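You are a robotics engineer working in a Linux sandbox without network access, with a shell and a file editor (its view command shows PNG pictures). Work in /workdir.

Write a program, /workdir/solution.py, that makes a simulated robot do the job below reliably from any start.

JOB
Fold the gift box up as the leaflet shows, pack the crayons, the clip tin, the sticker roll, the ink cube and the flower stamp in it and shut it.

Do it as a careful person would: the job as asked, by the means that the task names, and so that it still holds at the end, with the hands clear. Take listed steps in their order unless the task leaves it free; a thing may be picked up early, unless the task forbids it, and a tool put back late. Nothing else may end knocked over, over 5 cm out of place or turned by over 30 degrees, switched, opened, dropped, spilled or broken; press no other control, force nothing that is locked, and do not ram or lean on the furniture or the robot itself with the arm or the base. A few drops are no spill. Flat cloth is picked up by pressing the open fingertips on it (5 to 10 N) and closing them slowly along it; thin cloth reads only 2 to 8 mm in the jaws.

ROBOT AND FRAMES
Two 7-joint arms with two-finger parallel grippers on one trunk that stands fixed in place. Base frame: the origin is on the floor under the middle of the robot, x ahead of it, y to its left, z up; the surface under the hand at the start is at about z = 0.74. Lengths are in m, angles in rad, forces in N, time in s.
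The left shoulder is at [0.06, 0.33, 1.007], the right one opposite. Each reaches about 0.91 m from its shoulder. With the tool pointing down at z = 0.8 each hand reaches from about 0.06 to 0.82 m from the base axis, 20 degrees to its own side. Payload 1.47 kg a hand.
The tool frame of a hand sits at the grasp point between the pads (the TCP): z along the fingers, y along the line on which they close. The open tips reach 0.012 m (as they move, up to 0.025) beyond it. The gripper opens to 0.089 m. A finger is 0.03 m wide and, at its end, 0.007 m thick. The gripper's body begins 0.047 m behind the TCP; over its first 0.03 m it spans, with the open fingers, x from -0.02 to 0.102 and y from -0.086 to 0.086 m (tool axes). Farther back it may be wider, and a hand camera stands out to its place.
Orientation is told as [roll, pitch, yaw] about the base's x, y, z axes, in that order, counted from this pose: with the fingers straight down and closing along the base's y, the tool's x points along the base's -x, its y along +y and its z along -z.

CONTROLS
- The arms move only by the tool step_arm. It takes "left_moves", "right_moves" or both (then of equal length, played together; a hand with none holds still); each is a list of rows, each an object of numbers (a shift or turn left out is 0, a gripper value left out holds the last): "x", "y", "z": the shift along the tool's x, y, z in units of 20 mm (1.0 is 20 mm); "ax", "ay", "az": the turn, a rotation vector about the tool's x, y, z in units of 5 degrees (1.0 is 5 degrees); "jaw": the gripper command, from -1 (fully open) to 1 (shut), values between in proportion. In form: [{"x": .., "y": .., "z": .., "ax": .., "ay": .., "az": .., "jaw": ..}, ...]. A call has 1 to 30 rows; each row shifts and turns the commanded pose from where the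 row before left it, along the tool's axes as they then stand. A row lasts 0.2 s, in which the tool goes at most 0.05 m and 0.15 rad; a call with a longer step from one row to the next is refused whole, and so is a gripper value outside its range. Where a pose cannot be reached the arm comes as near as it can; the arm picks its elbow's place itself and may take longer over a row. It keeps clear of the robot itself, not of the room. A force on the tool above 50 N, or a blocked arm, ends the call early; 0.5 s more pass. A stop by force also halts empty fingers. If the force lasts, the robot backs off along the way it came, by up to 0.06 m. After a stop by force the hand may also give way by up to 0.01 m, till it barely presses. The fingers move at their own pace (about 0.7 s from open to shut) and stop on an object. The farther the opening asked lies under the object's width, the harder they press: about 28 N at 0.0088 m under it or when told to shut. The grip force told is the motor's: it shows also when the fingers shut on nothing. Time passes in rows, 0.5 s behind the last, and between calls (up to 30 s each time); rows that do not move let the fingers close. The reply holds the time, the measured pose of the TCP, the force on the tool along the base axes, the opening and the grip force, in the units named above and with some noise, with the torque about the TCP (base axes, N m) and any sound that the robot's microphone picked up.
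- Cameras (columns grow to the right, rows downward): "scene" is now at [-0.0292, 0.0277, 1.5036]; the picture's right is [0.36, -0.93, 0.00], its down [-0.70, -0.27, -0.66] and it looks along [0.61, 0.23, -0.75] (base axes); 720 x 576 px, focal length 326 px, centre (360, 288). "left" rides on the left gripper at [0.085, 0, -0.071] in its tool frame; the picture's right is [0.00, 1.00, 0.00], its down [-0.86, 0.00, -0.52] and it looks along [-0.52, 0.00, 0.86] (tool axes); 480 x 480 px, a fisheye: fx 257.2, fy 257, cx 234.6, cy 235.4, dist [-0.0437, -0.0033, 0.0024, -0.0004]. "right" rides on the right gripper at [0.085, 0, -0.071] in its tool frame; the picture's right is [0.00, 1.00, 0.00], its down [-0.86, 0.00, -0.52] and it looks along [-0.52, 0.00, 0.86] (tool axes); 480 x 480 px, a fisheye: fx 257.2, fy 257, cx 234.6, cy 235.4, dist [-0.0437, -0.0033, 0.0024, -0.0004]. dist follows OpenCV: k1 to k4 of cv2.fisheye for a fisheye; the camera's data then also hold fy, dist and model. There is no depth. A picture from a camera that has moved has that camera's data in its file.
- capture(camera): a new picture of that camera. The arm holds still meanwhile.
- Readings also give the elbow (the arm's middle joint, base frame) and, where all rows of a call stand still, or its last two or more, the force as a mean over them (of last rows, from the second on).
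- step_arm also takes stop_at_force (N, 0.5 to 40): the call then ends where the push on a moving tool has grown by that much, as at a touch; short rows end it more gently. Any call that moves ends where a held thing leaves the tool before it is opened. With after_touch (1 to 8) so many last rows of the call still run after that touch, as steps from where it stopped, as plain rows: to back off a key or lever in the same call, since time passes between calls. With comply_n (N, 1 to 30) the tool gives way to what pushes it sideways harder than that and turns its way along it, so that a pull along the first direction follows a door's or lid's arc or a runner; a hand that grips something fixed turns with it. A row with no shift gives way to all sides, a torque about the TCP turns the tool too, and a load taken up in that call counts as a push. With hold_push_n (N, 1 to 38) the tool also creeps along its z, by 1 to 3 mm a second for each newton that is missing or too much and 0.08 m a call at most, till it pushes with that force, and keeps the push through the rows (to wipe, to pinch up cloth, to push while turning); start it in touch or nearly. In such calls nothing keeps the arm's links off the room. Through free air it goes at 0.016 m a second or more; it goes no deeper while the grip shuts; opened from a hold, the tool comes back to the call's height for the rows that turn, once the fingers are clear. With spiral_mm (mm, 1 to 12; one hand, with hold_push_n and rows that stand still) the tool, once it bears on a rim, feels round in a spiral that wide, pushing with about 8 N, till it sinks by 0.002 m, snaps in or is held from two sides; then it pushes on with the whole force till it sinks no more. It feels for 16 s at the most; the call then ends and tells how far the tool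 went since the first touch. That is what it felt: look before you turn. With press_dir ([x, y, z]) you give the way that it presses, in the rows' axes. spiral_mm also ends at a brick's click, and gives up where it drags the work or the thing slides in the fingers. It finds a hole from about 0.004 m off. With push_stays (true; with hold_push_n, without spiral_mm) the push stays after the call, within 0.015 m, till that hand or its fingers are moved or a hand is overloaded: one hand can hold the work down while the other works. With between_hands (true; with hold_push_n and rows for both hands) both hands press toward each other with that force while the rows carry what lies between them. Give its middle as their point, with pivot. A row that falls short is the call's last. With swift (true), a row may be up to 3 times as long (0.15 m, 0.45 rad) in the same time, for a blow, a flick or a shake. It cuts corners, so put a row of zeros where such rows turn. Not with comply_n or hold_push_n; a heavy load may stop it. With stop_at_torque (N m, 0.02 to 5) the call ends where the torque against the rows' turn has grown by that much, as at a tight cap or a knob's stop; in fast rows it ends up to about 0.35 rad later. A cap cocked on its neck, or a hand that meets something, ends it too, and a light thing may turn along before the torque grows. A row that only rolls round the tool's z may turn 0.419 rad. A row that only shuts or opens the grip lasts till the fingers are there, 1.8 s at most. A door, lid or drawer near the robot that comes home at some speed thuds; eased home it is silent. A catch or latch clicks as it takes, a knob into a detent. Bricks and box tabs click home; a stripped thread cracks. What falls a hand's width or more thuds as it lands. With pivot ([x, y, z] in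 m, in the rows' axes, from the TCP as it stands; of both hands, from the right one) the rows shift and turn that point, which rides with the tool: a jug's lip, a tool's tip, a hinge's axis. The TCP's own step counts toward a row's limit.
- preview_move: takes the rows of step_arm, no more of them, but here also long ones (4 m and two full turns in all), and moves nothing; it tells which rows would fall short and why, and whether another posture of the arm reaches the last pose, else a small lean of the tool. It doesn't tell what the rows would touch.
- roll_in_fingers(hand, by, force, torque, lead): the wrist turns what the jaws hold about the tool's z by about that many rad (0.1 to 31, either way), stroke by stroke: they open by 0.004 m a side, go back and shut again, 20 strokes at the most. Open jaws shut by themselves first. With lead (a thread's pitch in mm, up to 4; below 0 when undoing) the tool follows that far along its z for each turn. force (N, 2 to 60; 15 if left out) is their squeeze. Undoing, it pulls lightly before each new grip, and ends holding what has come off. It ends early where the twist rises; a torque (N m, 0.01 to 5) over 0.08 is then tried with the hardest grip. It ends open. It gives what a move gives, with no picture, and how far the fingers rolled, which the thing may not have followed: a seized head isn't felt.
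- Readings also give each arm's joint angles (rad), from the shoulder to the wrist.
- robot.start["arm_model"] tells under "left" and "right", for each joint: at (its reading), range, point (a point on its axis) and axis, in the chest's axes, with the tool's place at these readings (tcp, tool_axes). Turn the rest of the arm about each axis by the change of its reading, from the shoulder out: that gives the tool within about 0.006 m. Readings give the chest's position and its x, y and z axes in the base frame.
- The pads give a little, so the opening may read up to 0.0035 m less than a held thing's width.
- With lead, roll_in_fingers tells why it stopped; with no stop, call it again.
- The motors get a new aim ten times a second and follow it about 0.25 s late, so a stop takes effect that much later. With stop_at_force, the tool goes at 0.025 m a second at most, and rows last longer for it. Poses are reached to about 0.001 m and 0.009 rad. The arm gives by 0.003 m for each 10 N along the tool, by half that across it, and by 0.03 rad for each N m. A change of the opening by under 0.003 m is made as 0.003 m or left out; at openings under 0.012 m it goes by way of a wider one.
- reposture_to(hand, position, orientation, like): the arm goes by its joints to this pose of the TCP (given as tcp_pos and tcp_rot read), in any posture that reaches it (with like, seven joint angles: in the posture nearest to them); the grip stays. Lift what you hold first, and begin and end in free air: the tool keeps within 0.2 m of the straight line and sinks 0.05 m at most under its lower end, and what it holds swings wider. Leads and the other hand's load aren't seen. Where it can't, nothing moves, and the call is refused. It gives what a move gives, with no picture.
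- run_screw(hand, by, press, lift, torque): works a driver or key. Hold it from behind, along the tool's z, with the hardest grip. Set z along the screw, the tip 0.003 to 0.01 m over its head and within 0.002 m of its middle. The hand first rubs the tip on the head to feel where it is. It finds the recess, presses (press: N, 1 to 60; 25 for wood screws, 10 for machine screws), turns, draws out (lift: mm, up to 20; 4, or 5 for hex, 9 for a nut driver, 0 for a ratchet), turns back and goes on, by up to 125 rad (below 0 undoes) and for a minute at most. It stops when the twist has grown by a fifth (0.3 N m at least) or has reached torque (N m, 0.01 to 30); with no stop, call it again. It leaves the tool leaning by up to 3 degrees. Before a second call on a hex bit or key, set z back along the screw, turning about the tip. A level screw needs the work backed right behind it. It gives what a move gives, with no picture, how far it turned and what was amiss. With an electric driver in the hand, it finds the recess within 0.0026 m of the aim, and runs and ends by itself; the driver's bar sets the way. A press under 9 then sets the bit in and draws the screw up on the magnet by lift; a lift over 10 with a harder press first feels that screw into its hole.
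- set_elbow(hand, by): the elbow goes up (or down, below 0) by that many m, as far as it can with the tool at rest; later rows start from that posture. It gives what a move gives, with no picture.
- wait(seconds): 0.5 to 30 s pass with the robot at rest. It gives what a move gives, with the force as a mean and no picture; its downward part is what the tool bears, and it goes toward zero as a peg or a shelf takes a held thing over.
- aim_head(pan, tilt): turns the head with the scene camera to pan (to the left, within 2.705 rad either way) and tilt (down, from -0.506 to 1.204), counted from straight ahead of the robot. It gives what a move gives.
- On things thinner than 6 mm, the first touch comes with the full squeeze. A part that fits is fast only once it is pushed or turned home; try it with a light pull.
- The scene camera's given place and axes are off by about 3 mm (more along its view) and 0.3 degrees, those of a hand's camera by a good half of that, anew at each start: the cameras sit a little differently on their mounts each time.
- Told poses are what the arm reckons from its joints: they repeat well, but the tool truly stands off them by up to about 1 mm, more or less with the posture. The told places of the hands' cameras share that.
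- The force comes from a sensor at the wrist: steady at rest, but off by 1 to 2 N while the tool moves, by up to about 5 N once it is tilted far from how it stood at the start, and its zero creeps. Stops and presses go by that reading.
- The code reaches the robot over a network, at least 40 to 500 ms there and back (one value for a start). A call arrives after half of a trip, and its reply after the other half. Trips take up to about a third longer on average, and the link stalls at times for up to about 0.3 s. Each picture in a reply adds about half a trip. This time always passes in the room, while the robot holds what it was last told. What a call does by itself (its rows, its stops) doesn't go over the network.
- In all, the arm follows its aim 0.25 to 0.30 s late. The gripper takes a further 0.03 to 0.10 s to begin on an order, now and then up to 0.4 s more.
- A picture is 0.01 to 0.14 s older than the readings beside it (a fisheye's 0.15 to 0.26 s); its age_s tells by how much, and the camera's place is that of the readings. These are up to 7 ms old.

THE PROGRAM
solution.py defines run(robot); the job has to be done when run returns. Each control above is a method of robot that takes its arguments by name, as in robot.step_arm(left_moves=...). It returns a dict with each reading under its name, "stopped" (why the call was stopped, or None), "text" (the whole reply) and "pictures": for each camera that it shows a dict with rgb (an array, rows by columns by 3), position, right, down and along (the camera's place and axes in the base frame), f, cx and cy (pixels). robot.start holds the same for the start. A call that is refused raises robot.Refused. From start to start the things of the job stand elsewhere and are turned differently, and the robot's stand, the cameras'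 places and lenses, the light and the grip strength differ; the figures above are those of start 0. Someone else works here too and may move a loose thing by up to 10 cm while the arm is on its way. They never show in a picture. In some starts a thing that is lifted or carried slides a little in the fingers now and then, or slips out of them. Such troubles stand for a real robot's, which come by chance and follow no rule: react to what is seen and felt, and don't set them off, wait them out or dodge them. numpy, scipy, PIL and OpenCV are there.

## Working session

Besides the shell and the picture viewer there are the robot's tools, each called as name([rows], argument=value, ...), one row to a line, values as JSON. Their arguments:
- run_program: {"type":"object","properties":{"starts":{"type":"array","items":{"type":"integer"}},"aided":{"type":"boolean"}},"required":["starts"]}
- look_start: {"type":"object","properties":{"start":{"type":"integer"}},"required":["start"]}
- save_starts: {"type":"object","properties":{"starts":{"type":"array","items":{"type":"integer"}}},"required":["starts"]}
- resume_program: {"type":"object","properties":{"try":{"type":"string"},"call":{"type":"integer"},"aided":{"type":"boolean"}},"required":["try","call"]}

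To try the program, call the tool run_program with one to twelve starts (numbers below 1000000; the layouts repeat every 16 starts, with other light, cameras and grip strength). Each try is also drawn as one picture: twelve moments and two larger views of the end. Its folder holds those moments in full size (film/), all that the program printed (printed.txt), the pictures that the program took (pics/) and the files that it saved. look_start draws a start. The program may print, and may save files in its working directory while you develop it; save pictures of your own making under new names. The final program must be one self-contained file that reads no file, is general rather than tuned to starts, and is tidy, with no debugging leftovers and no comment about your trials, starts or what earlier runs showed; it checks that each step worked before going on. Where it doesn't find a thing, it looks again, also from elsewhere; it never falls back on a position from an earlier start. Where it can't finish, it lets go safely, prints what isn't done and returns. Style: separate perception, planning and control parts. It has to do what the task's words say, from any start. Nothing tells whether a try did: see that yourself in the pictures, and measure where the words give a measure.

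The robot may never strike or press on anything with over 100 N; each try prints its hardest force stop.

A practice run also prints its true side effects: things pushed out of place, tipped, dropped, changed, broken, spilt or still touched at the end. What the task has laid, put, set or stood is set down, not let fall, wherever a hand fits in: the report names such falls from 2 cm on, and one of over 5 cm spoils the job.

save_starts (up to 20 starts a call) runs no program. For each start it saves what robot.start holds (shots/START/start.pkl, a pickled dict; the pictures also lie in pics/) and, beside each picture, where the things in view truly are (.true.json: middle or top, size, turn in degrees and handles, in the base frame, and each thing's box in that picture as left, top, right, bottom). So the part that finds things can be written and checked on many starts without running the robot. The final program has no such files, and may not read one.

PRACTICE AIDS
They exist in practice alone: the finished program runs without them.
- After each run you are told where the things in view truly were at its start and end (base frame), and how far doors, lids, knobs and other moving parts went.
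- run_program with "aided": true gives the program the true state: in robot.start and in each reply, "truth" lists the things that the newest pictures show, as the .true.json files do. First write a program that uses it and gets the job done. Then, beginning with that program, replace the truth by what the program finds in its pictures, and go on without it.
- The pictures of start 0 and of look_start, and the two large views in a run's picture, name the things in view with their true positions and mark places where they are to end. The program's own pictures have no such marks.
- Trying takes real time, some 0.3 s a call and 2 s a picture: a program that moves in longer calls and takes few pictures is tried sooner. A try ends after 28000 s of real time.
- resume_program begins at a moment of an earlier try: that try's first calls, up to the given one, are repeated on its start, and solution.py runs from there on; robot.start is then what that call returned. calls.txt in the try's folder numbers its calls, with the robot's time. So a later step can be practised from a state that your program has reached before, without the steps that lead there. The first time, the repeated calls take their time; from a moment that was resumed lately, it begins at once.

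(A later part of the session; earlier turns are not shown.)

```bash
cd /workdir && cat steps.py
```

```text
def seek(g,h,d,force,F0,step=1.2,tries=6):
    C=give(g,h)
    for _ in range(tries):
        f=-(g.F(h)-F0)@d
        if abs(f-force)<0.25*force+0.2: return True
        g.go(**{h:(g.tip(h,1)+(C@d*(force-f) if f>0.6 else d*step),)},still=2)
    return False
def frame_yaw(g): return np.degrees(np.arctan2(g.B[1,0],g.B[0,0]))
def slide2(g,path,N=11):
    H={'left':(np.array([0,114.,0]),g.B.T@ori(20,-8)),'right':(np.array([0,-114.,0]),g.B.T@ori(0,25))}
    for h,(p,R) in H.items(): p[2]=2.8+lowest(R)
    g.go(**{h:(p+Z*70,R,0) for h,(p,R) in H.items()}); g.go(**{h:(p+Z*1.0,) for h,(p,R) in H.items()},ease=True)
    off={h:give(g,h)@(Z*N) for h in H}
    g.go(**{h:[(p,),(p-off[h],)] for h,(p,R) in H.items()},step=3,still=1); g.show('pressed')
    P={h:[] for h in H}; d0=np.zeros(3); y0=0
    for x,y,yaw in path:
        d1=g.B.T@(np.array([x,y,0.74])-g.O)*1000*1.2; y1=(yaw-frame_yaw(g))*1.35; n=int(max(np.linalg.norm(d1-d0)/12,abs(y1-y0)/3.5))+1
        for k in range(1,n+1):
            Q=Rz(y0+(y1-y0)*k/n)
            for h,(p,R) in H.items(): P[h].append((Q@p+d0+(d1-d0)*k/n-off[h],R))
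        d0,y0=d1,y1
    g.go(**P,still=1); g.show('slid')
    g.go(**{h:[(g.tip(h),),(g.tip(h)+Z*60,)] for h in H},step=20)
def crease_right(g,top=64):
    H=-V*91.6+Z*1.4; R=ori(0,-4)
    g.go(left=padpose((0,141,50),R,89,-V),right=((0,-116,60),ori(0,25),0))
    press(g,'right',(0,-116),ori(0,25),20)
    g.go(left=padpose((0,141,2),R,89,-V),ease=True,still=2); F0=g.F('left')
    seek(g,'left',-Z,1.5,F0); g.show('table'); z=g.tip('left')[2]; C=give(g,'left')
    p=padpose((0,134.5,0),R,89,-V)[0]; p[2]=z
    g.go(left=[(p,),(p-C@V*3,)],step=3,still=2); g.show('edge'); seek(g,'left',-V,6,F0); g.show('pushed')
    p=g.tip('left'); e=lambda th:polar(H,V,th,226.1,-1.0)
    at=lambda th,P:(p+e(th)-e(0)-C@polar(0,V,th,P),)
    g.go(left=[at(th,6) for th in (1,2.5,4.5,7.5,11,15)],step=20); g.show('lift')
    g.go(left=[at(th,6) for th in np.linspace(20,top,10)],step=25); g.show('top')
    g.go(left=[at(th,5) for th in np.arange(top-6,27,-6)]+[at(24,0),at(24,-20)],step=30); g.show('let go')
def pinch_left(g,goal,top=70):
    H=-V*91.6+Z*1.4; R=ori(0,-40); pp=lambda th,r,W:padpose(polar(H,V,th,r,-1.4),R,W,-V)
    g.go(left=[pp(19,255,89),pp(11,250,89),pp(3.5,245,89),pp(3.5,225,89),pp(5,202,89)],turn=0.145); g.show('under')
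    g.go(left=[pp(th,202,89) for th in np.arange(8,51,6)]+[pp(50,202,45),pp(50,202,15)],step=25); g.show('scooped')
    g.go(left=((polar(H,V,50,202)),R,0),still=2); g.show('pinched')
    g.go(left=[(polar(H,V,th,202),ori(0,th-90),0) for th in list(np.arange(55,top+1,5))+list(np.arange(top-5,49,-5))]); g.show('creased')
    p=g.tip('right'); g.go(right=[(p,),(p+[0,0,12],),(p+[0,-25,70],)],step=15); g.show('free')
    y0=frame_yaw(g); d=g.B.T@(np.r_[goal[:2],0.74]-g.O)*1000+V*11; dy=goal[2]-y0; P=[]
    for f in np.linspace(0,1,13)[1:]:
        c=polar(H,V,50*(1-f)+0.3,183.2); a=50+45*f; Q=Rz(dy*f)
        P.append((Q@polar(c,V,a,18.8)+d*f,Q@ori(0,a-90),0))
    g.go(left=P); g.frame(g.O+g.B@d/1000,goal[2]); g.show('folded')
    g.go(left=[(g.tip('left',1)+V*5,ori(0,-10),0),(g.tip('left',1)+V*8+Z*5,ori(0,-20),45),((0,125,75),ori(0,-20),45)],step=15); g.show('released')
LOOK=((-20,-110,210),ori(0,15),89)
def look(g,tag,pose=LOOK,fit=True):
    if pose: g.go(right=pose,turn=0.145)
    cam=g.cap('right',tag); g.shots.append((tag,cam,dict(g.last_truth),(g.O.copy(),frame_yaw(g)),{k:v for k,v in g.r.items() if k not in('pictures','truth')})); pickle.dump(g.shots,open('shots.pkl','wb'))
    if fit: refit(g)
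def home(g):
    g.O=np.array([0,0,0.74]); g.B=np.eye(3)
    g.go(left=((390,400,380),ori(15),89),right=((390,-280,380),ori(),89))
    for h,q in (('left',[1.0,-0.7,-0.8,2.0,-0.5,1.7,-2.6]),('right',[1.3,-0.7,-0.8,2.05,-0.45,1.6,-2.5])):
        g.call('reposture_to',hand=h,position=list(g.r[h+'_tcp_pos']),orientation=list(g.r[h+'_tcp_rot']),like=q); g.sync(h)
    for h in ('left','right'): print(h,g.r[h+'_joint angles'],np.array(g.r[h+'_elbow'])*1000)
    g.call('aim_head',pan=0.2,tilt=0.95)
def fold_side(g,sg,a0):
    h,o=('left','right')[::sg]; out=V*sg; H=out*91.6+Z*1.4; R=ori(0,-30*sg); Ro=ori(0,15*sg)
    g.go(**{h:(out*160+Z*80,R,0),o:(-out*40+Z*80,Ro,0)})
    press(g,o,-out*40,Ro,20)
    def at(th,r=38):
        if th<60:
            e=polar(H,out,th,42.9,-1.4); return e+out*4-Z*min(e[2]-3,11)
        return polar(H,out,th,min(r,33+max(0,th-100)/6),-1.4)+out*4-Z*2.3
    g.go(**{h:[(out*150+Z*45,),(at(a0-10)+out*8,)]},ease=True); C=give(g,h)
    P=[(at(th)-C@(out*(3 if th<60 else 0))+C@polar(0,out,th,0,2),) for th in np.arange(a0,136,7)]
    P+=[(at(th)+C@polar(0,out,th,0,f),) for th,f in ((140,6),(143,10),(146,14),(149,18),(152,20),(153,21))]
    g.go(**{h:P},still=6); g.show('over',[h])
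    g.go(**{h:[(at(140),),(at(95)+Z*15,),(out*125+Z*70,)]}); g.show('rest',[h])
    return o
HF=-U*71.6+Z*1.4; HB=U*71.6+Z*1.4
def pitched(p,R,a):
    c=U*71.6; return (Ry(a)@(np.array(p,float)-c)+c,Ry(a)@R)
def grip_wall(g,u=20,z=16,yaw=180,lean=8):
    p=g.tip('left',1); y0=np.degrees(np.arctan2(-g.R('left')[1,0],-g.R('left')[0,0])); R=ori(yaw,-lean)
    q=np.array([u,91.6+(z-1.4)*np.tan(np.radians(lean)),z])
    g.go(left=[((p[0],p[1],max(p[2],80)),)]+turn_to(g,y0,yaw,(p[0],p[1],max(p[2],80)),q-R[:,2]*55,roll=-lean,w=36),turn=0.145)
    g.go(left=[(q,)],ease=True)
    g.go(left=[(q,None,18),(q,None,0)],still=2); g.show('wall held',['left'])
    return q,R
def crimp_ears(g,sg,a0=-65,gaps=(17,13),z=7):
    h='left' if sg>0 else 'right'; out=V*sg
    for e,gap in zip((-1,1),gaps):
        H=out*91.6+U*68.3*e
        def at(ph,W=None,z=z):
            t=np.radians(ph); d=U*e*np.cos(t)-out*np.sin(t); n=out*np.cos(t)+U*e*np.sin(t)
            W=np.interp(ph,[30,80],[0,44]) if W is None else W; R=ori(0,-sg*np.interp(ph,[20,70],[10,0]))
            c=H+d*np.interp(ph,[25,80,110,160],[46,33,33,38])+n*(1.4+15.3*abs(n[0]))+out*8*np.clip(3*n@out,0,1)+Z*(z+np.interp(ph,[20,70],[1.5,3]))
            return padpose(c,R,W,out)
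        def shut(W): return padpose(H-U*e*22+out*1.4+Z*(z+4),ori(),W,-out)
        g.go(**{h:[at(a0,z=65),at(a0)]},ease=True)
        g.go(**{h:[at(ph) for ph in np.arange(a0+10,16,10)]},step=25); g.show('ear 15',[h])
        g.go(**{h:[at(ph) for ph in np.arange(25,116,15)]+[at(128,36),shut(27),shut(gap)]},step=25,still=2); g.show('ear crimped',[h])
        g.go(**{h:[shut(27),at(125),at(105),at(85),at(75,44),at(75,44,z=70)]},step=25); g.show('ear rest',[h])
def wall_pose(lean,u=20,z=16,yaw=180): return (np.array([u,91.6+(z-1.4)*np.tan(np.radians(lean)),z]),ori(yaw,-lean))
def sweep_front(g,L,beta=24,lean=28,v0=0,shift=6):
    off=V*v0; TH=HF+Z*43.2
    def back(E,ln,ov,W=0):
        R=ori(90,beta,-ln); y=R[:,1]*np.sign(R[0,1]); return (E+off+R[:,2]*ov-y*(W/2+7.5),R,W)
    edge=lambda f:polar(HF,-U,f,91.4,-1.4)
    E=pitched(edge(0),ori(),12)[0]-Z*5
    g.go(right=((-60,-110,130),ori(90),0),turn=0.145); g.go(left=pitched(*L,12),right=back(E-U*22+Z*45,lean,16)); g.show('pitched')
    g.go(right=[back(E-U*22,lean,16),back(E,lean,16)],step=20,ease=True)
    fs=(29,30,32,35,42,49,56,63,70,77,84,90)
    g.go(left=[pitched(*L,a) for a in (9,6,3,0)]+[(L[0]-Z*1.5,L[1])],right=[back(edge(f)+U*shift*min(1,f/60),np.interp(f,[45,84],[lean,0]),np.interp(f,[45,90],[16,9])) for f in fs],step=20,still=1); g.show('raised')
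    def over(th,W=0):
        p=back(polar(TH,-U,90+th,41,-1.4)+U*np.interp(th,[0,15,70],[shift,shift+4,3]),0,0,W); return (p[0]+Z*15*np.sin(np.radians(beta))*min(1,th/40),)+p[1:]
    g.go(right=[over(t) for t in (7,14,21,28)],step=15,still=1); g.show('over')
    g.go(right=[over(t) for t in (38,48,58,68)]+[over(72,20),over(76,40),over(84,40)],step=15,still=1); g.show('over')
    def both(th,d=33,dz=0):
        IH=polar(TH,-U,90+min(th-12,98),6.5); q=polar(IH,-U,90+th,d,-1.4); b=np.interp(th,[90,135],[beta,14])
        return padpose(q+off+U*1+Z*(dz+15*np.sin(np.radians(b))),ori(90,b),q[0]+73,-U)
    g.go(right=[both(t,d) for t,d in ((95,33),(105,34),(115,35),(125,37),(135,39),(145,41),(152,43))],step=15,still=1); g.show('roll')
    def sq(z,pitch,W):
        q=np.array([-73+W-(43-z)*np.tan(np.radians(max(pitch,0))),0,z+3.6]); return padpose(q+off+U*1,ori(90,14,pitch),W,-U)
    g.go(right=sq(6,8,31),step=5,turn=0.04); g.show('lean')
    g.go(right=[sq(*a) for a in ((7,8,26),(8,8,22),(9,5,19),(10,3,16),(11,1,13),(11,0,10),(11,-1,7),(9,1,7))],still=2); g.show('squeeze')
    p,R,_=sq(9,1,7)
    g.go(right=[(p,R,30),(p-R[:,2]*65,R,30)],left=[(L[0],L[1],30),(L[0]+Z*70,L[1],30)]); g.show('let go')
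def seat(g):
    g.go(right=((-66,0,65),ori(90,5),0),left=((-30,170,110),ori(225,-15),36))
    g.go(right=((-66,0,51),),still=1); C=give(g,'right')
    for f in (5,12,20):
        g.go(right=(np.array([-66,0,47.5])-C@(Z*f),),step=3,still=2); g.show('seat',['right'])
    g.go(right=[((-66,0,60),),((-20,-170,110),ori(0,15),89)])
def hold_front(g,sg,v=48,roll=22):
    h='left' if sg>0 else 'right'; R=ori(-90*sg,-roll*sg); q=np.array([-68.35,v*sg,19])
    g.go(**{h:[(q-R[:,2]*75,R,40)]},turn=0.145); g.go(**{h:[(q,)]},ease=True)
    g.go(**{h:[(q,None,22),(q,None,0)]},still=2); g.show('front held',[h])
    return q,R
def tipped(p,R,a):
    c=-U*73; return (Ry(-a)@(np.array(p,float)-c)+c,Ry(-a)@R)
def raise_lid(g,L,roll=40,r=125):
    def at(b,o,roll=roll,C=None):
        R=ori(-90,roll); C=polar(HB,U,b,r,-1.4)-V*122 if C is None else C
        x=R[:,0]*np.sign(R[1,0]); return padpose(C+R[:,2]*o/np.sin(np.radians(roll))-x*15,R,89,-U)
    C=tipped(polar(HB,U,0,r,-1.4)-V*122,ori(),12)[0]-Z*14
    g.go(left=tipped(*L,12),right=at(0,-15,C=C+Z*0),turn=0.145); g.show('tipped')
    g.go(right=at(0,9,C=C),step=15,still=1); g.show('under')
    bs=(24,25,27,31,37,44,51,58,65,72,79,85,90)
    g.go(left=[tipped(*L,a) for a in (9,6,3,0)]+[(L[0]-Z*1.5,L[1])],right=[at(b,np.interp(b,[24,60],[10,15])) for b in bs],step=20,still=1); g.show('raised')
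LH=HB+Z*42.9
def wing_pose(sg,ph,W=0,dn=0,tilt=20,d0=16,s0=96):
    out=V*sg; Q=Rz(ph*sg); return (LH+out*87.7+Z*s0+Q@(out*(d0+15)-U*dn),Q@ori(90*sg,-tilt*sg),W)
def backed(p,d,W=None): return (p[0]-p[1][:,2]*d,p[1],p[2] if W is None else W)
def twist_wing(g,sg,top=130,end=55):
    h='left' if sg>0 else 'right'; at=lambda ph:wing_pose(sg,ph)
    g.go(**{h:[at(p) for p in np.linspace(0,top,9)[1:]]},still=1); g.show('twist')
    g.go(**{h:[at(p) for p in np.linspace(top,end,6)[1:]]},still=1); g.show('back')
def tuck_pose(b,lean,W=0,v=-20,roll=10,sg=-1,d=12):
    H=polar(HB,U,b,175.4)+V*v; R=Ry(-lean)@ori(-90*sg,roll); return (polar(H,U,90+lean,d),R,W)
def crimp_pose(sg,ph,W=None,c=25,tilt=20,s0=94):
    out=V*sg; Q=Rz((ph/2-90)*sg); k=np.radians(90-ph/2)
    return (LH+out*87.7+Z*s0+Q@out*(14-c*np.cos(k)),Q@ori(90,-tilt*sg),2*(c*np.sin(k)+1.4*np.cos(k)) if W is None else W)
def crimp_wing(g,sg,gap=0):
    h='left' if sg>0 else 'right'; p=wing_pose(sg,70,26); q=crimp_pose(sg,60,76); by=lambda u,v,z:(q[0]+[u,v*sg,z],)+q[1:]
    g.go(**{h:[wing_pose(sg,70),p,backed(p,42),(backed(p,42)[0]+V*sg*45,)+p[1:],by(20,62,40),by(40,28,0)]},turn=0.145); g.go(**{h:[q]},step=20,still=1); g.show('around')
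    g.go(**{h:[crimp_pose(sg,ph) for ph in (65,80,95,110,125,140,152)]+[crimp_pose(sg,170,gap)]},step=15,still=3); g.show('crimped')
def uncrimp(g,sg):
    h='left' if sg>0 else 'right'; q=crimp_pose(sg,80,60)
    g.go(**{h:[crimp_pose(sg,ph) for ph in (140,110,85)]+[q,(q[0]+Z*36+V*sg*25,)+q[1:]]},step=20,still=1); g.show('uncrimped')
def bear(g,h,f=5):
    g.go(**{h:(g.tip(h,1)-give(g,h)@(Z*f),)},step=3)
def take_tuck(g,sg,via):
    h='left' if sg>0 else 'right'; tp=lambda W:tuck_pose(90,0,W,50*sg,-22*sg,sg)
    g.go(**{h:via+[backed(tp(50),50)]},turn=0.145); g.go(**{h:[tp(50),tp(14),tp(0)]},step=20,still=2); bear(g,h); g.show('tuck held')
    return tp(0)
def lid_flaps(g,L):
    wp=lambda W,d0=-15,dn=0:wing_pose(-1,0,W,dn,d0=d0)
    g.go(right=[wp(89,16,43),wp(40,-15,18.6),wp(14,-15,5),wp(0)],step=20,still=2); bear(g,'right'); g.show('lid held')
    T=take_tuck(g,1,[backed(L+(0,),0,36),backed(L+(0,),75,36),((-40,130,210),ori(270,-22),50)])
    g.go(right=[wp(0),wp(20),wp(20,16),wp(0,16)],step=20,still=2); g.show('wing')
    twist_wing(g,-1,125,70); crimp_wing(g,-1); uncrimp(g,-1)
    take_tuck(g,-1,[((60,-115,225),ori(90,22),50)])
    g.go(left=[T,backed(T,0,30),backed(T,50,30),((50,135,250),ori(180,-20),40),backed(wing_pose(1,0,40),60)],turn=0.145)
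    g.go(left=[wing_pose(1,0,40),wing_pose(1,0,14),wing_pose(1,0)],step=20,still=2); g.show('left pinched')
    twist_wing(g,1,125,70); crimp_wing(g,1); uncrimp(g,1); g.go(left=((-20,240,250),ori(160,-15),26),turn=0.145)
    tp=lambda b,lean,W=0:tuck_pose(b,lean,W,-50,22)
    g.go(right=[tp(90-50*f,55*f) for f in np.linspace(0,1,11)[1:]],still=1); g.show('tuck folded')
    g.go(right=[tp(40+5*f,55-40*f) for f in np.linspace(0,1,5)[1:]]+[tp(45,15,30),backed(tp(45,15,30),60)],still=1); g.show('tuck free')
SPOTS={'crayons':(-24,40,90,38),'clip tin':(-28,-42,0,46),'sticker roll':(32,51,0,40),'ink cube':(32,-4,0,34),'flower stamp':(32,-55,0,32)}
def pack(g):
    y0=frame_yaw(g)
    for n,(u,v,yaw,W) in SPOTS.items():
        look(g,'tray '+n,((0,-220,190),ori(),89),False); p0=np.zeros(3)
        if n=='crayons': yaw-=180
        for _ in range(4):
            t=g.T[n]; p=g.B.T@(np.array(t['centre'])-g.O)*1000; a=t['yaw']-y0; p[2]=9.5
            if n=='crayons': a=a%180-180
            elif n in('clip tin','sticker roll'): a=0
            else: a=(a+45)%90-45
            R=ori(a)
            if np.linalg.norm(p-p0)<8: break
            look(g,'hover '+n,(p+Z*65,R,W+18),False); p0=p
        g.go(right=(p,R),ease=True); g.go(right=[(p,R,W+2),(p,R,W-9)],still=2); g.show(n,['right'])
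        q=np.array([u,v,8.0]); g.go(right=[(p+Z*50,),(q+Z*51,ori(yaw))],still=2); look(g,'carried '+n,None,False)
        g.go(right=(q,),ease=True,still=1); g.show('down',['right']); g.go(right=[(q,None,W+6),(q,None,W+6),(q+Z*65,)]); look(g,'placed '+n,None,False)
def held(g,h): return g.tip(h,1),g.R(h)
def lid_point(b,l,s,n=0): return polar(polar(HB,U,b,42.9),U,b+l,s,n)
def push_shut(g):
    def guide(u,z,lean,W=24):
        R=Ry(-lean)@ori(0,18); return (np.array([u,0,z+lowest(ori(0,18),W)])-R[:,0]*np.sign(R[0,0])*15,R,W)
    def behind(a):
        R=ori(90,-8); return padpose(lid_point(a,0,132.5,-1.4)+U*8-Z*22,R,0,U)
    def on(l,s,lean,W=68):
        R=Ry(lean)@ori(90); n=polar(0,U,90+l,0,-1); y=R[:,1]*np.sign(R[0,1])
        return padpose(lid_point(90,l,s,-1.4)+n*max(0,7*y@n),R,W,U)
    def straddle(l,f):
        p=on(l,62,np.degrees(np.arccos((74-lid_point(90,l,62,-1.4)[0])/68))); return (p[0]-C@(Z*f),)+p[1:]
    q=guide(-74,22,18); p=behind(35)
    g.go(right=[((-60,-90,200),),backed(q,70)],turn=0.145); g.go(right=[(q[0]-U*8,),q],ease=True)
    g.go(left=(p[0]+Z*140+U*25,)+p[1:],turn=0.145); g.go(left=(p[0]+U*25,)); g.call('set_elbow',hand='left',by=0.15)
    g.go(left=[behind(a) for a in np.arange(35,91,5)],step=20); g.show('upright')
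    ls=(0,20,35,50,58,64)
    g.go(left=[on(l,np.interp(l,ls,(108,105,88,68,60,56)),np.interp(l,ls,(5,12,20,26,29,29)),min(68,l*17/5)) for l in range(4,65,4)],step=20); g.show('down'); C=give(g,'left')
    g.go(left=straddle(64,3),step=4,still=1); g.show('straddled')
    g.go(right=[guide(-92,35,15),guide(-94,92,5),guide(-86,92,5)],step=20); g.show('ready')
    g.go(right=[guide(-77,83,5),guide(-67,75,5),guide(-57,70,5),guide(-49,68,5)],step=6,still=1); g.show('tuck in')
    for l,f,u,z in ((69,4,-53,58),(74,5,-57,50),(78,6,-60,49),(81,6,-62,49)):
        g.go(left=straddle(l,f),right=guide(u,z,5),step=4,still=1); g.show('lowered')
    g.go(right=[guide(-80,55,10),guide(-90,110,10)]); g.show('R off')
    for l,f in ((85,7),(90,8)):
        g.go(left=straddle(l,f),step=4,still=1); g.show('lowered')
    p=straddle(90,0); g.go(left=[p,(p[0]+U*5+Z*8,),(p[0]+U*25+Z*70,)],step=15); g.show('left off')
    g.go(right=((-20,-170,200),ori(),0),left=((60,200,250),))
```

```bash
cd /workdir && cat e16.py lib0.py kin.py; ls runs | tail -30; df -h . | tail -1
```

```text
GOALS={(524,244):[(.44,.27,-10),(.44,.26,-2)],(454,232):[(.43,.26,-8)],(474,124):[(.42,.15,5)],(494,227):[(.44,.24,0)],(542,170):[(.44,.16,0)],(398,176):[(.41,.19,-2)],(500,193):[(.44,.2,0)],(525,20):[(.45,.09,-3)],
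(564,188):[(.48,.2,-10),(.48,.18,0)],(616,320):[(.45,.30,4)],(533,209):[(.44,.2,-2)],(408,306):[(.43,.26,0)],(497,250):[(.44,.27,-2)],(464,218):[(.43,.205,-2)],(588,259):[(.44,.21,0)],(594,256):[(.5,.3,-20),(.44,.24,0)]}
def run(robot):
    g=Rig(robot); g.shots=[]; home(g); cam=g.cap('scene'); g.shots.append(('map',cam,dict(g.last_truth),None,None))
    c=np.array(g.T['gift box']['centre'][:2])*1000; path=GOALS[min(GOALS,key=lambda k:np.hypot(*(c-k)))]; goal=path[-1]
    g.frame(); refit(g); slide2(g,path); g.frame(goal[:2],goal[2]); g.go(left=((-20,200,150),ori(0,-10),89))
    look(g,'flat0'); look(g,'flat1',((60,-60,200),ori(-90,20),89)); look(g,'flat2',((40,-90,220),ori(-170,15),89)); look(g,'flat3',((20,-60,220),ori(40,15),89))
    crease_right(g); pinch_left(g,goal); look(g,'creased')
    o=fold_side(g,-1,20); unpress(g,o,80); fold_side(g,1,45); crimp_ears(g,1); unpress(g,'right',80)
    grip_wall(g,u=10,lean=0); look(g,'left ears'); crimp_ears(g,-1); look(g,'ears')
    sweep_front(g,held(g,'left')); seat(g); look(g,'front')
    L=hold_front(g,1); raise_lid(g,L); lid_flaps(g,L); look(g,'flaps')
    pack(g); look(g,'packed'); push_shut(g); look(g,'shut')
import numpy as np, cv2, pickle, json, time
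from scipy.spatial.transform import Rotation as Rot
R0=np.diag([-1.,1.,-1.])
def rpy2R(r): return Rot.from_euler('xyz',r).as_matrix()@R0
def R2rpy(R): return Rot.from_matrix(R@R0.T).as_euler('xyz')
def ray(cam,uv):
    uv=np.atleast_2d(np.asarray(uv,float))
    x=(uv[:,0]-cam['cx'])/cam['f']; y=(uv[:,1]-cam['cy'])/cam.get('fy',cam['f'])
    if cam.get('model')=='fisheye':
        rd=np.hypot(x,y); th=rd.copy(); k=cam['dist']
        for _ in range(8):
            t2=th*th; th=rd/(1+t2*(k[0]+t2*(k[1]+t2*(k[2]+t2*k[3]))))
        s=np.sin(th)/np.maximum(rd,1e-9); d=np.c_[x*s,y*s,np.cos(th)]
    else: d=np.c_[x,y,np.ones_like(x)]
    return d@np.array([cam['right'],cam['down'],cam['along']])
def onplane(cam,uv,z):
    d=ray(cam,uv); p=np.array(cam['position']); return p+d*((z-p[2])/d[:,2])[:,None]
def project(cam,P):
    P=np.asarray(P,float); sh=P.shape[:-1]
    q=(P.reshape(-1,3)-np.array(cam['position']))@np.array([cam['right'],cam['down'],cam['along']]).T
    if cam.get('model')=='fisheye':
        r=np.hypot(q[:,0],q[:,1]); th=np.arctan2(r,q[:,2]); k=cam['dist']; t2=th*th
        s=th*(1+t2*(k[0]+t2*(k[1]+t2*(k[2]+t2*k[3]))))/np.maximum(r,1e-9)
    else: s=1/np.maximum(q[:,2],1e-6)
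    return np.c_[cam['cx']+cam['f']*q[:,0]*s,cam['cy']+cam.get('fy',cam['f'])*q[:,1]*s].reshape(sh+(2,))
import numpy as np, pickle
from scipy.spatial.transform import Rotation as Rot
class Arm:
    def __init__(s,m,chest):
        s.q0=np.array(m['at']); s.lim=np.array(m['range']); s.P=np.array(m['point'])+chest; s.A=np.array(m['axis']); s.A/=np.linalg.norm(s.A,axis=1)[:,None]
        s.tcp=np.array(m['tcp'])+chest; s.R=np.array(m['tool_axes']).T
    def fk(s,q):
        R=np.eye(3); t=np.zeros(3); P=[];A=[]
        for i in range(7):
            p=R@s.P[i]+t; a=R@s.A[i]; P.append(p);A.append(a)
            Q=Rot.from_rotvec(a*(q[i]-s.q0[i])).as_matrix(); R=Q@R; t=Q@(t-p)+p
        return R@s.tcp+t,R@s.R,np.array(P),np.array(A)
    def jac(s,q,at=None):
        p,R,P,A=s.fk(q); at=p if at is None else at
        return np.vstack([np.cross(A,at-P).T,A.T])
027_start13
028_start13
029_start13
030_start13
031_start13
032_start13
033_start13
034_start13
035_start13
036_start13
037_start13
038_start13
039_start13
040_start13
041_start13
042_start13
043_start13
044_start13
045_start13
046_start13
047_start1
047_start11
047_start15
047_start7
047_start9
048_start1
048_start15
048_start2
048_start7
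048_start9
/dev/vda        252G  1.9G   80G   3% /
```

```bash
cd /workdir && cut -c1-210 runs/048_start15/log.txt | head -120
```

```text
left [1.014, -0.747, -0.74, 1.962, -0.487, 1.758, -2.555] [   0.1  494.1 1248. ]
right [1.253, -0.696, -0.688, 1.979, -0.426, 1.721, -2.52] [  43. -490. 1258.]
#5  |  box 594,256,1 y-28 t0
#8 pressed |l 0.3,113.3,3.3 F 0.1,-0.8,8.5 o0 |r 0.4,-113.4,4.0 F 1.5,2.5,8.2 o0 |  box -0,0,1 y-28 t0
#9 slid |l -222.3,-7.3,3.7 F 2.7,7.2,15.4 o0 |r -86.1,-191.7,3.6 F -0.7,2.0,10.2 o0 |  box -121,-66,2 y-7 t0
#13 flat0 |  box 16,14,2 y-7 t0
#15 flat1 |  box 0,1,2 y-7 t0
#17 flat2 |  box 0,0,2 y-7 t0
#19 flat3 |  box 0,0,2 y-7 t0
#25 table |l 0.0,95.8,3.9 F 0.8,0.3,1.7 o89 |r 0.5,-115.5,3.3 F -0.0,1.2,17.6 o0 |  box 0,0,1 y-7 t0
#26 edge |l -0.0,89.6,5.0 F 0.4,4.0,-0.1 o89 |r 0.5,-115.5,3.3 F -0.2,1.0,17.6 o0 |  box 0,0,2 y-7 t0
#27 pushed |l 0.1,89.5,4.9 F -0.1,5.6,-0.1 o89 |r 0.5,-115.5,3.3 F -0.2,0.9,17.7 o0 |  box 0,0,2 y-7 t0
#28 lift |l -0.2,80.5,64.3 F 0.3,5.2,0.0 o89 |r 0.5,-116.0,3.4 F -0.4,-0.0,18.2 o0 | B=4 SL=4 SR=14 box -0,-4,25 y-7 t15
#29 top |l -2.5,-38.6,207.9 F -0.0,0.3,0.0 o88 |r 0.3,-116.4,3.5 F -0.1,-0.5,18.1 o0 | SR=3 wR=2 box -1,0,6 y-7 t3
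#30 let go |l 1.4,82.6,99.7 F -0.2,0.2,-0.1 o88 |r 0.3,-116.3,3.5 F -0.7,-1.7,19.1 o0 | SR=3 box -1,0,6 y-7 t3
#31 under |l 3.0,88.2,49.2 F 1.5,15.8,1.5 o89 |r 2.2,-122.1,3.4 F -1.5,-11.4,22.7 o0 | SL=24 box 2,-5,2 y-7 t0
#32 scooped |l -0.2,34.5,161.7 F 0.4,2.6,1.1 o15 |r 1.9,-121.5,3.1 F -1.4,-10.4,22.8 o0 | B=10 F=2 SL=64 SR=36 box 0,-24,57 y-7 t37
#33 pinched |l -0.3,38.9,157.7 F 0.4,2.6,1.2 o0 |r 1.9,-121.3,3.1 F -1.1,-9.3,22.2 o0 | B=11 F=2 SL=64 SR=37 box 0,-24,58 y-7 t38
#34 creased |l -0.3,38.5,157.2 F 0.3,2.1,0.9 o0 |r 2.2,-120.2,3.2 F -0.8,-8.6,21.8 o0 | B=10 SL=66 SR=37 box 0,-23,57 y-6 t37
#35 free |l -0.4,37.5,156.9 F 0.3,0.1,-0.1 o0 |r 2.8,-144.9,72.1 F 0.2,-0.1,0.3 o0 | SL=34 SR=21 box 6,-42,1 y-8 t0
#36 folded |l 0.2,90.2,21.8 F 0.0,0.3,0.2 o0 |r -0.7,-141.0,72.4 F 0.4,-0.1,0.3 o0 | SL=26 SR=21 box 15,-40,1 y-8 t0
#37 released |l 0.5,124.4,75.4 F 0.1,0.0,0.0 o45 |r -0.7,-141.0,72.4 F 0.4,0.0,0.0 o0 | SL=26 SR=21 box 13,-35,1 y-9 t0
#39 creased | SL=26 SR=21 box 13,-35,1 y-9 t0
#44 over |r 0.3,-61.1,15.4 F 1.5,-7.0,11.0 o0 | SL=26 SR=156 eRB=-61 eRF=-61 box -0,2,1 y-8 t0
#45 rest |r -0.0,-123.8,69.2 F 0.1,-0.2,0.2 o0 | SL=26 SR=82 eRB=-29 eRF=-29 box -0,2,1 y-8 t0
#51 over |l 0.3,62.0,15.5 F 5.6,6.9,12.3 o0 | SL=159 SR=82 eLB=-72 eLF=-73 eRB=-29 eRF=-29 box -0,2,1 y-8 t0
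#52 rest |l -0.5,124.8,71.2 F 0.4,0.4,0.1 o0 | SL=83 SR=82 eLB=-34 eLF=-34 eRB=-29 eRF=-29 box -0,2,1 y-8 t0
#54 ear 15 |l -114.6,93.1,9.5 F 0.0,0.5,0.1 o0 | SL=83 SR=82 eLF=20 eRB=-29 eRF=-29 box -0,2,1 y-8 t0
   stopped 55 stopped in row 12 (left hand): the held thing left the tool; the commanded pose is now the measured one
#56 ear crimped |l -46.3,84.7,11.5 F -0.2,1.1,1.3 o17 | SL=89 SR=82 eLF=156 eRB=-29 eRF=-29 box 5,-2,1 y-11 t0
#57 ear rest |l -93.4,91.2,73.1 F 0.3,0.5,-0.1 o44 | SL=83 SR=82 eLF=85 eRB=-29 eRF=-29 box 5,-2,1 y-11 t0
#59 ear 15 |l 113.8,92.5,8.9 F -0.2,0.7,0.2 o0 | SL=83 SR=82 eLB=17 eRB=-29 eRF=-29 box 5,-2,1 y-11 t0
#60 ear crimped |l 45.8,86.3,11.4 F -0.4,-0.1,0.3 o13 | SL=87 SR=82 eLB=169 eLF=85 eRB=-29 eRF=-29 box 4,-1,1 y-10 t0
#61 ear rest |l 92.3,91.8,73.8 F 0.2,0.3,0.0 o44 | SL=82 SR=82 eLB=88 eLF=85 eRB=-29 eRF=-29 box 4,-1,1 y-10 t0
#65 wall held |l 10.1,91.8,15.9 F 0.1,0.3,0.6 o3 | SL=90 SR=81 eLB=88 eLF=85 eRB=-29 eRF=-29 box 6,0,1 y-9 t0
#67 left ears | SL=90 SR=81 eLB=88 eLF=85 box 6,0,2 y-9 t0
#69 ear 15 |r -113.4,-91.8,7.5 F 0.3,-0.7,0.1 o0 | SL=90 SR=81 eLB=88 eLF=85 eRF=21 box -0,-0,2 y-9 t0
#70 ear crimped |r -46.1,-84.1,9.7 F -1.7,-1.4,0.2 o18 | SL=90 SR=89 eLB=88 eLF=85 eRF=158 box 2,1,2 y-8 t0
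#71 ear rest |r -92.6,-90.4,71.7 F 0.2,-0.1,0.1 o44 | SL=90 SR=82 eLB=88 eLF=85 eRF=82 box -0,-0,2 y-9 t0
#73 ear 15 |r 114.5,-92.1,7.6 F 0.6,-0.4,0.2 o0 | SL=90 SR=82 eLB=88 eLF=85 eRB=20 box 1,-0,1 y-9 t0
   stopped 74 stopped in row 12 (right hand): the held thing left the tool; the commanded pose is now the measured one
#75 ear crimped |r 47.4,-87.4,11.0 F 2.2,-1.7,0.0 o13 | SL=90 SR=90 eLB=88 eLF=85 eRB=163 eRF=81 box -2,0,2 y-10 t0
#76 ear rest |r 93.3,-91.3,73.6 F 0.5,-0.2,0.5 o44 | SL=90 SR=82 eLB=88 eLF=85 eRB=87 box -0,-0,2 y-9 t0
#78 ears | SL=90 eLB=88 eLF=85 eRB=87 eRF=81 box -0,-0,2 y-9 t0
#81 pitched |l 8.3,90.6,30.3 F 0.1,-0.2,1.5 o3 |r -178.2,6.6,72.4 F 0.5,-0.2,0.5 o0 | B=10 SL=90 eLB=88 eLF=85 eRB=87 eRF=81 box 2,-1,17 y-9 t11
#83 raised |l 4.6,91.0,15.7 F 1.2,0.1,5.0 o3 |r -73.7,3.6,84.5 F -1.6,-0.5,-0.2 o0 | F=91 I=6 SL=91 SR=80 T=7 eLB=88 eLF=90 eRF=91 box 2,-0,3 y-8 t1
#84 over |l 5.5,91.2,15.9 F 4.1,-0.2,3.2 o3 |r -55.0,0.1,85.3 F -4.4,0.1,0.6 o0 | F=91 I=12 SL=90 SR=80 T=15 eLB=88 eLF=100 eRF=94 box 4,0,1 y-8 t0
#85 over |l 4.4,90.8,16.2 F 1.5,-0.4,4.5 o3 |r -51.8,0.6,61.2 F 0.1,-0.3,4.6 o40 | F=91 I=13 SL=90 SR=84 T=64 eLB=88 eLF=96 eRF=99 box 2,-0,1 y-8 t0
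   stopped 86 stopped in row 8 (right hand): the held thing left the tool; the commanded pose is now the measured one
#87 roll |l 4.7,91.7,15.8 F 2.7,0.0,1.3 o3 |r -56.0,3.4,16.4 F -0.8,1.6,6.9 o30 | F=91 I=48 SL=90 SR=91 T=98 eLB=88 eLF=92 eRF=92 box 2,-0,1 y-8 t0
#88 lean |l 3.9,90.5,15.9 F 0.1,-1.2,3.4 o3 |r -60.7,1.5,14.1 F 0.6,2.3,2.7 o30 | F=91 I=55 SL=90 SR=91 T=98 eLB=88 eLF=91 eRF=91 box 0,-1,1 y-9 t0
#89 squeeze |l 3.7,90.3,15.9 F -0.7,-1.6,4.0 o3 |r -68.0,1.4,15.6 F 0.0,0.5,5.3 o11 | F=90 I=108 SL=90 SR=88 T=70 eLB=88 eLF=90 eRF=90 box 0,-1,1 y-9 t0
#90 let go |l 3.7,91.1,85.5 F 0.0,0.0,0.1 o30 |r -68.3,-15.0,76.5 F 0.2,0.0,0.6 o30 | F=90 I=102 SL=90 SR=88 T=77 eLB=88 eLF=90 eRB=86 eRF=90 box 0,-1,1 y-9 t0
   SOUND heard: click, click
#93 seat |r -67.5,-0.3,47.6 F 0.5,-1.6,6.8 o0 | F=89 I=98 SL=90 SR=89 T=81 eLB=88 eLF=90 eRB=86 eRF=90 box 0,-1,1 y-9 t0
#94 seat |r -67.5,-0.2,47.7 F 0.7,-0.9,12.8 o0 | F=89 I=98 SL=90 SR=89 T=81 eLB=88 eLF=90 eRB=86 eRF=90 box 0,-1,1 y-9 t0
#95 seat |r -67.4,-0.2,47.3 F 1.1,-1.1,19.5 o0 | F=89 I=95 SL=90 SR=89 T=84 eLB=88 eLF=90 eRB=86 eRF=90 box 0,-1,1 y-9 t0
#99 front | F=89 I=95 SL=90 SR=89 T=84 eLB=88 eLF=90 eRB=86 eRF=90 box -2,-3,1 y-9 t0
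#102 front held |l -68.0,48.5,19.2 F 0.3,0.1,0.2 o10 | F=90 I=96 SL=90 SR=89 T=85 eLB=88 eLF=90 eRF=90 box -0,-0,2 y-9 t0
#103 tipped |l -72.9,48.3,19.4 F -0.0,0.3,0.2 o10 |r 144.4,-148.4,49.5 F 0.4,-0.5,0.7 o87 | F=90 I=96 SL=90 T=85 eLB=88 eLF=90 eRB=86 eRF=90 box -3,-1,16 y-9 t12
#104 under |l -72.8,48.5,19.4 F -0.0,0.3,0.2 o10 |r 145.1,-124.7,20.3 F 0.2,-0.3,0.6 o87 | F=90 I=96 SL=90 T=85 eLF=90 eRB=86 eRF=90 box -3,-1,16 y-9 t12
#105 raised |l -68.1,49.1,18.9 F -2.5,1.1,6.6 o10 |r 27.6,-119.3,98.5 F 1.5,-0.3,0.5 o87 | F=90 I=96 SL=90 SR=89 T=85 eLF=90 eRB=89 eRF=90 wR=4 box -0,-0,3 y-9 t1
#107 lid held |l -68.5,48.9,19.0 F -0.9,0.7,4.0 o10 |r 70.1,-88.7,138.4 F 2.2,-1.0,4.1 o3 | F=90 I=96 Lid=4 SL=90 T=85 eLF=90 eRF=90 box -1,-1,1 y-9 t0
#110 tuck held |l 71.2,49.8,189.2 F -0.5,-0.5,5.3 o3 |r 69.5,-86.9,138.2 F 1.8,1.3,3.6 o3 | B=83 Lid=7 SR=89 eLB=89 eRB=89 eRF=90 box -7,1,1 y-9 t0
#111 wing |l 71.3,50.2,189.0 F 0.8,0.2,3.6 o3 |r 69.9,-118.7,140.0 F 0.1,0.0,0.6 o3 | B=83 Lid=7 SL=90 SR=89 eLB=89 eRB=89 box -7,1,2 y-9 t0
#112 twist |l 71.7,49.2,188.7 F 2.0,-1.4,3.9 o3 |r 44.5,-69.1,140.0 F -1.9,1.8,0.4 o3 | B=80 Lid=10 SR=89 T=85 eRB=89 eRF=90 wR=124 box -8,-1,1 y-8 t0
#113 back |l 71.6,49.6,188.7 F 1.8,-1.0,3.7 o3 |r 41.0,-98.1,139.6 F -0.5,1.6,0.6 o3 | B=79 Lid=10 SR=89 eLB=89 eRB=89 eRF=90 wR=70 box -8,-1,1 y-8 t0
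#115 around |l 71.1,49.9,188.6 F 0.9,-0.4,4.2 o3 |r 72.0,-88.5,138.3 F 0.6,0.2,0.3 o76 | B=80 Lid=10 SR=89 eLB=89 eRB=89 eRF=90 wR=64 box -10,0,1 y-9 t0
#116 crimped |l 71.3,53.0,188.7 F 0.9,3.7,4.2 o3 |r 69.6,-78.4,137.7 F 0.4,-3.4,0.6 o6 | B=80 Lid=9 SR=89 eLB=89 eRB=89 eRF=90 wR=172 box -12,3,1 y-9 t0
#117 uncrimped |l 71.0,51.4,188.5 F 0.7,1.5,4.3 o3 |r 68.9,-111.0,174.2 F 0.4,-0.0,0.3 o60 | B=80 Lid=9 SL=90 SR=89 eLB=89 eRB=89 lid flap=2 wR=93 box -13,2,1 y-9 t0
#120 tuck held |l 71.0,51.3,188.5 F 1.5,0.6,3.8 o3 |r 70.2,-49.8,187.8 F -0.2,-0.3,4.5 o3 | B=80 Lid=8 SL=89 SR=89 eLB=89 eRB=89 lid flap=2 wR=93 box -14,2,1 y-8 t0
#122 left pinched |l 71.3,118.7,141.1 F -0.0,0.3,-0.1 o3 |r 70.7,-50.0,187.8 F -0.0,-0.6,4.5 o3 | B=78 Lid=10 SL=89 SR=89 eLB=89 eRB=88 lid flap=2 wR=93 box -14,2,1 y-9 t0
#123 twist |l 46.0,69.7,141.0 F 0.1,3.1,2.0 o3 |r 70.9,-50.9,187.4 F 0.1,-1.8,4.0 o3 | B=76 Lid=14 SL=89 T=85 eLB=88 eLF=90 wL=124 wR=93 box -14,-0,1 y-8 t0
#124 back |l 42.2,97.8,140.8 F 0.5,1.3,3.0 o3 |r 70.8,-51.0,187.4 F -0.2,-2.2,4.1 o3 | B=76 Lid=13 SL=89 eLB=88 eLF=90 eRB=88 wL=69 wR=93 box -14,-0,1 y-8 t0
#126 around |l 72.7,88.5,138.8 F -0.0,0.3,-0.2 o76 |r 71.6,-50.5,187.8 F 0.8,-0.3,4.1 o3 | B=79 Lid=9 SL=89 eLB=89 eLF=90 eRB=88 lid flap=2 wL=64 wR=93 box -14,1,1 y-9 t0
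#127 crimped |l 70.2,78.1,138.4 F 0.9,4.9,0.0 o6 |r 71.4,-52.1,187.3 F -0.5,-4.4,4.5 o3 | B=76 Lid=12 SL=89 SR=89 eLB=88 eRB=88 lid flap=2 wL=172 wR=93 box -17,-1,1 y-8 t0
#128 uncrimped |l 70.1,111.3,174.9 F -0.0,0.3,-0.1 o60 |r 71.5,-50.8,187.2 F 1.2,-1.0,3.9 o3 | B=77 Lid=9 SL=89 SR=89 eLB=88 eRB=88 lid flap=4 wL=92 wR=93 box -18,1,1 y-9 t0
#130 tuck folded |l -20.1,239.9,250.8 F -0.1,0.2,-0.1 o26 |r 194.7,-49.9,120.7 F 0.5,-0.5,0.8 o3 | B=38 Lid=3 SL=89 SR=89 eLB=88 eRB=87 lid flap=104 wL=92 wR=93 box -2,1,2 y-9 t0
#131 tuck free |l -20.0,239.9,250.8 F -0.2,0.1,-0.1 o26 |r 177.1,-72.0,190.2 F 0.4,-0.2,0.2 o30 | B=40 SL=89 SR=89 eLB=88 eRB=86 lid flap=52 wL=92 wR=93 box -4,2,1 y-9 t0
#134 flaps | B=40 F=89 I=94 SR=89 T=85 eRB=86 eRF=90 wR=93 box -4,2,1 y-9 t0
#136 tray crayons | F=89 I=94 SL=89 SR=89 T=85 eRB=86 eRF=90 wR=93 box -0,-0,1 y-9 t0
#138 hover crayons | B=40 I=94 SR=89 T=85 eRB=86 eRF=90 wR=93 box -0,-0,1 y-9 t0
#140 crayons |r 36.9,-207.0,8.5 F 0.5,-0.1,0.1 o38 | B=40 F=89 I=94 SR=89 T=85 eRB=86 eRF=90 wR=93 box -0,-0,1 y-9 t0
#142 carried crayons | B=40 F=89 I=94 SL=89 SR=89 T=85 eLB=88 eLF=90 eRF=90 box -0,-0,1 y-9 t0
#143 down |r -25.4,40.6,8.3 F 0.5,0.1,-0.1 o38 | B=40 F=89 I=94 SL=89 SR=89 T=85 eLB=88 eLF=90 eRF=90 box -0,-0,1 y-9 t0
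#145 placed crayons | B=40 F=89 I=94 SL=89 SR=89 T=85 eLB=88 eLF=90 eRF=90 box -0,-0,1 y-9 t0
#147 tray clip tin | F=89 I=94 SL=89 SR=89 T=85 eRB=86 eRF=90 wR=93 box -0,-0,1 y-9 t0
#149 hover clip tin | SL=89 SR=89 eLB=88 eLF=90 eRB=86 wL=92 wR=93 box -0,-0,1 y-9 t0
#151 clip tin |r 19.8,-363.4,9.1 F 0.4,-0.1,-0.1 o45 | SL=89 SR=89 eLF=90 eRB=86 eRF=90 wL=92 wR=93 box -0,-0,1 y-9 t0
#153 carried clip tin | B=40 F=89 I=94 SL=89 SR=89 T=85 eLF=90 eRB=86 eRF=90 box -0,-0,1 y-9 t0
#154 down |r -29.6,-41.4,7.6 F 0.4,-0.0,-0.2 o45 | B=40 F=89 I=94 SL=89 SR=89 T=85 eLF=90 eRB=86 eRF=90 box -0,-0,1 y-9 t0
#156 placed clip tin | B=40 F=89 I=94 SL=89 SR=89 T=85 eLF=90 eRB=86 eRF=90 box -0,-0,1 y-9 t0
#158 tray sticker roll | F=89 I=94 SL=89 SR=89 T=85 eRB=86 eRF=90 wR=93 box -0,-0,1 y-9 t0
#160 hover sticker roll | B=40 SL=89 SR=89 eRB=86 eRF=90 wR=93 box -0,-0,1 y-9 t0
#162 sticker roll |r 94.5,-274.8,8.6 F 0.4,-0.0,-0.1 o39 | B=40 SL=89 SR=89 eRB=86 eRF=90 wR=93 box -0,-0,1 y-9 t0
   !! 163 right off by 13.6 ['right hand out of reach, approached as far as the arm can: row 11 (row 11: the arm is stretched; short by 0.014 m and 0.0 rad)']
[1.269, -0.667, -1.353, 1.923, -0.391, 1.447, -0.45] [0.86, 1.337, 0.415, 0.351, -0.408, 1.482, -1.984]
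```

```bash
cd /workdir && ls runs/048_start15 runs/048_start15/film; cat tools_sheet.py; cat tmp/lay.py; ls tmp
```

```text
runs/048_start15:
calls.txt
film
film.png
log.txt
pics
printed.txt
shots.pkl
solution.py

runs/048_start15/film:
00_0s.png
01_18s.png
02_41s.png
03_67s.png
04_89s.png
05_113s.png
06_137s.png
07_174s.png
08_208s.png
09_260s.png
10_308s.png
11_374s.png
import sys,cv2,numpy as np
def sheet(files,out,cols=4,w=480):
    ims=[]
    for f in files:
        im=cv2.imread(f); s=w/im.shape[1]
        im=cv2.resize(im,None,fx=s,fy=s,interpolation=cv2.INTER_AREA if s<1 else cv2.INTER_CUBIC)
        cv2.putText(im,'/'.join(f.split('/')[-3:]).replace('/pics','').replace('/film',''),(4,14),0,0.45,(0,255,255),1)
        ims.append(im)
    h=max(i.shape[0] for i in ims)
    ims=[np.pad(i,((0,h-i.shape[0]),(0,0),(0,0))) for i in ims]
    while len(ims)%cols: ims.append(np.zeros_like(ims[0]))
    cv2.imwrite(out,np.vstack([np.hstack(ims[i:i+cols]) for i in range(0,len(ims),cols)]))
if __name__=='__main__':
    sheet(sys.argv[4:],sys.argv[1],int(sys.argv[2]),int(sys.argv[3]))
import sys; sys.path.insert(0,'/workdir')
from lib0 import *
import glob
# top-down rectified scene pictures of all layouts
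tiles=[]
for s in range(16):
    st=pickle.load(open(f'shots/{s}/start.pkl','rb')); cam=st['pictures']['scene']
    xs=np.linspace(1.0,0.1,360); ys=np.linspace(0.75,-0.45,480)
    P=np.stack([xs[:,None]+0*ys[None],ys[None]+0*xs[:,None],np.full((360,480),0.743)],-1)
    uv=project(cam,P).astype(np.float32)
    im=cv2.remap(np.ascontiguousarray(cam['rgb'][...,::-1]),uv[...,0],uv[...,1],cv2.INTER_LINEAR)
    px=lambda x,y:(int((0.75-y)*400),int((1.0-x)*400))
    cv2.circle(im,px(0.06,-0.33),int(0.725*400),(0,0,255),1); cv2.circle(im,px(0.06,0.33),int(0.725*400),(0,255,0),1)
    for y in (0,0.2,0.4): cv2.line(im,px(0.1,y),px(0.13,y),(255,255,255),1)
    for x in (0.2,0.4,0.6,0.8): cv2.line(im,px(x,0.75),px(x,0.72),(255,255,255),1)
    cv2.putText(im,str(s),(20,25),0,0.8,(0,255,255),2); tiles.append(im)
    T={t['name']:t for t in json.load(open(f'shots/{s}/pics/000_scene.true.json'))['things']}
    print(s,[ (n,T[n]['centre'][:2],T[n]['yaw']) for n in T if n in('gift box','cream goods tray')])
cv2.imwrite('tmp/a.png',np.vstack([np.hstack(tiles[i:i+4]) for i in range(0,16,4)]))
a.png
fit.py
fit2.py
lay.py
rows.pkl
s.png
```

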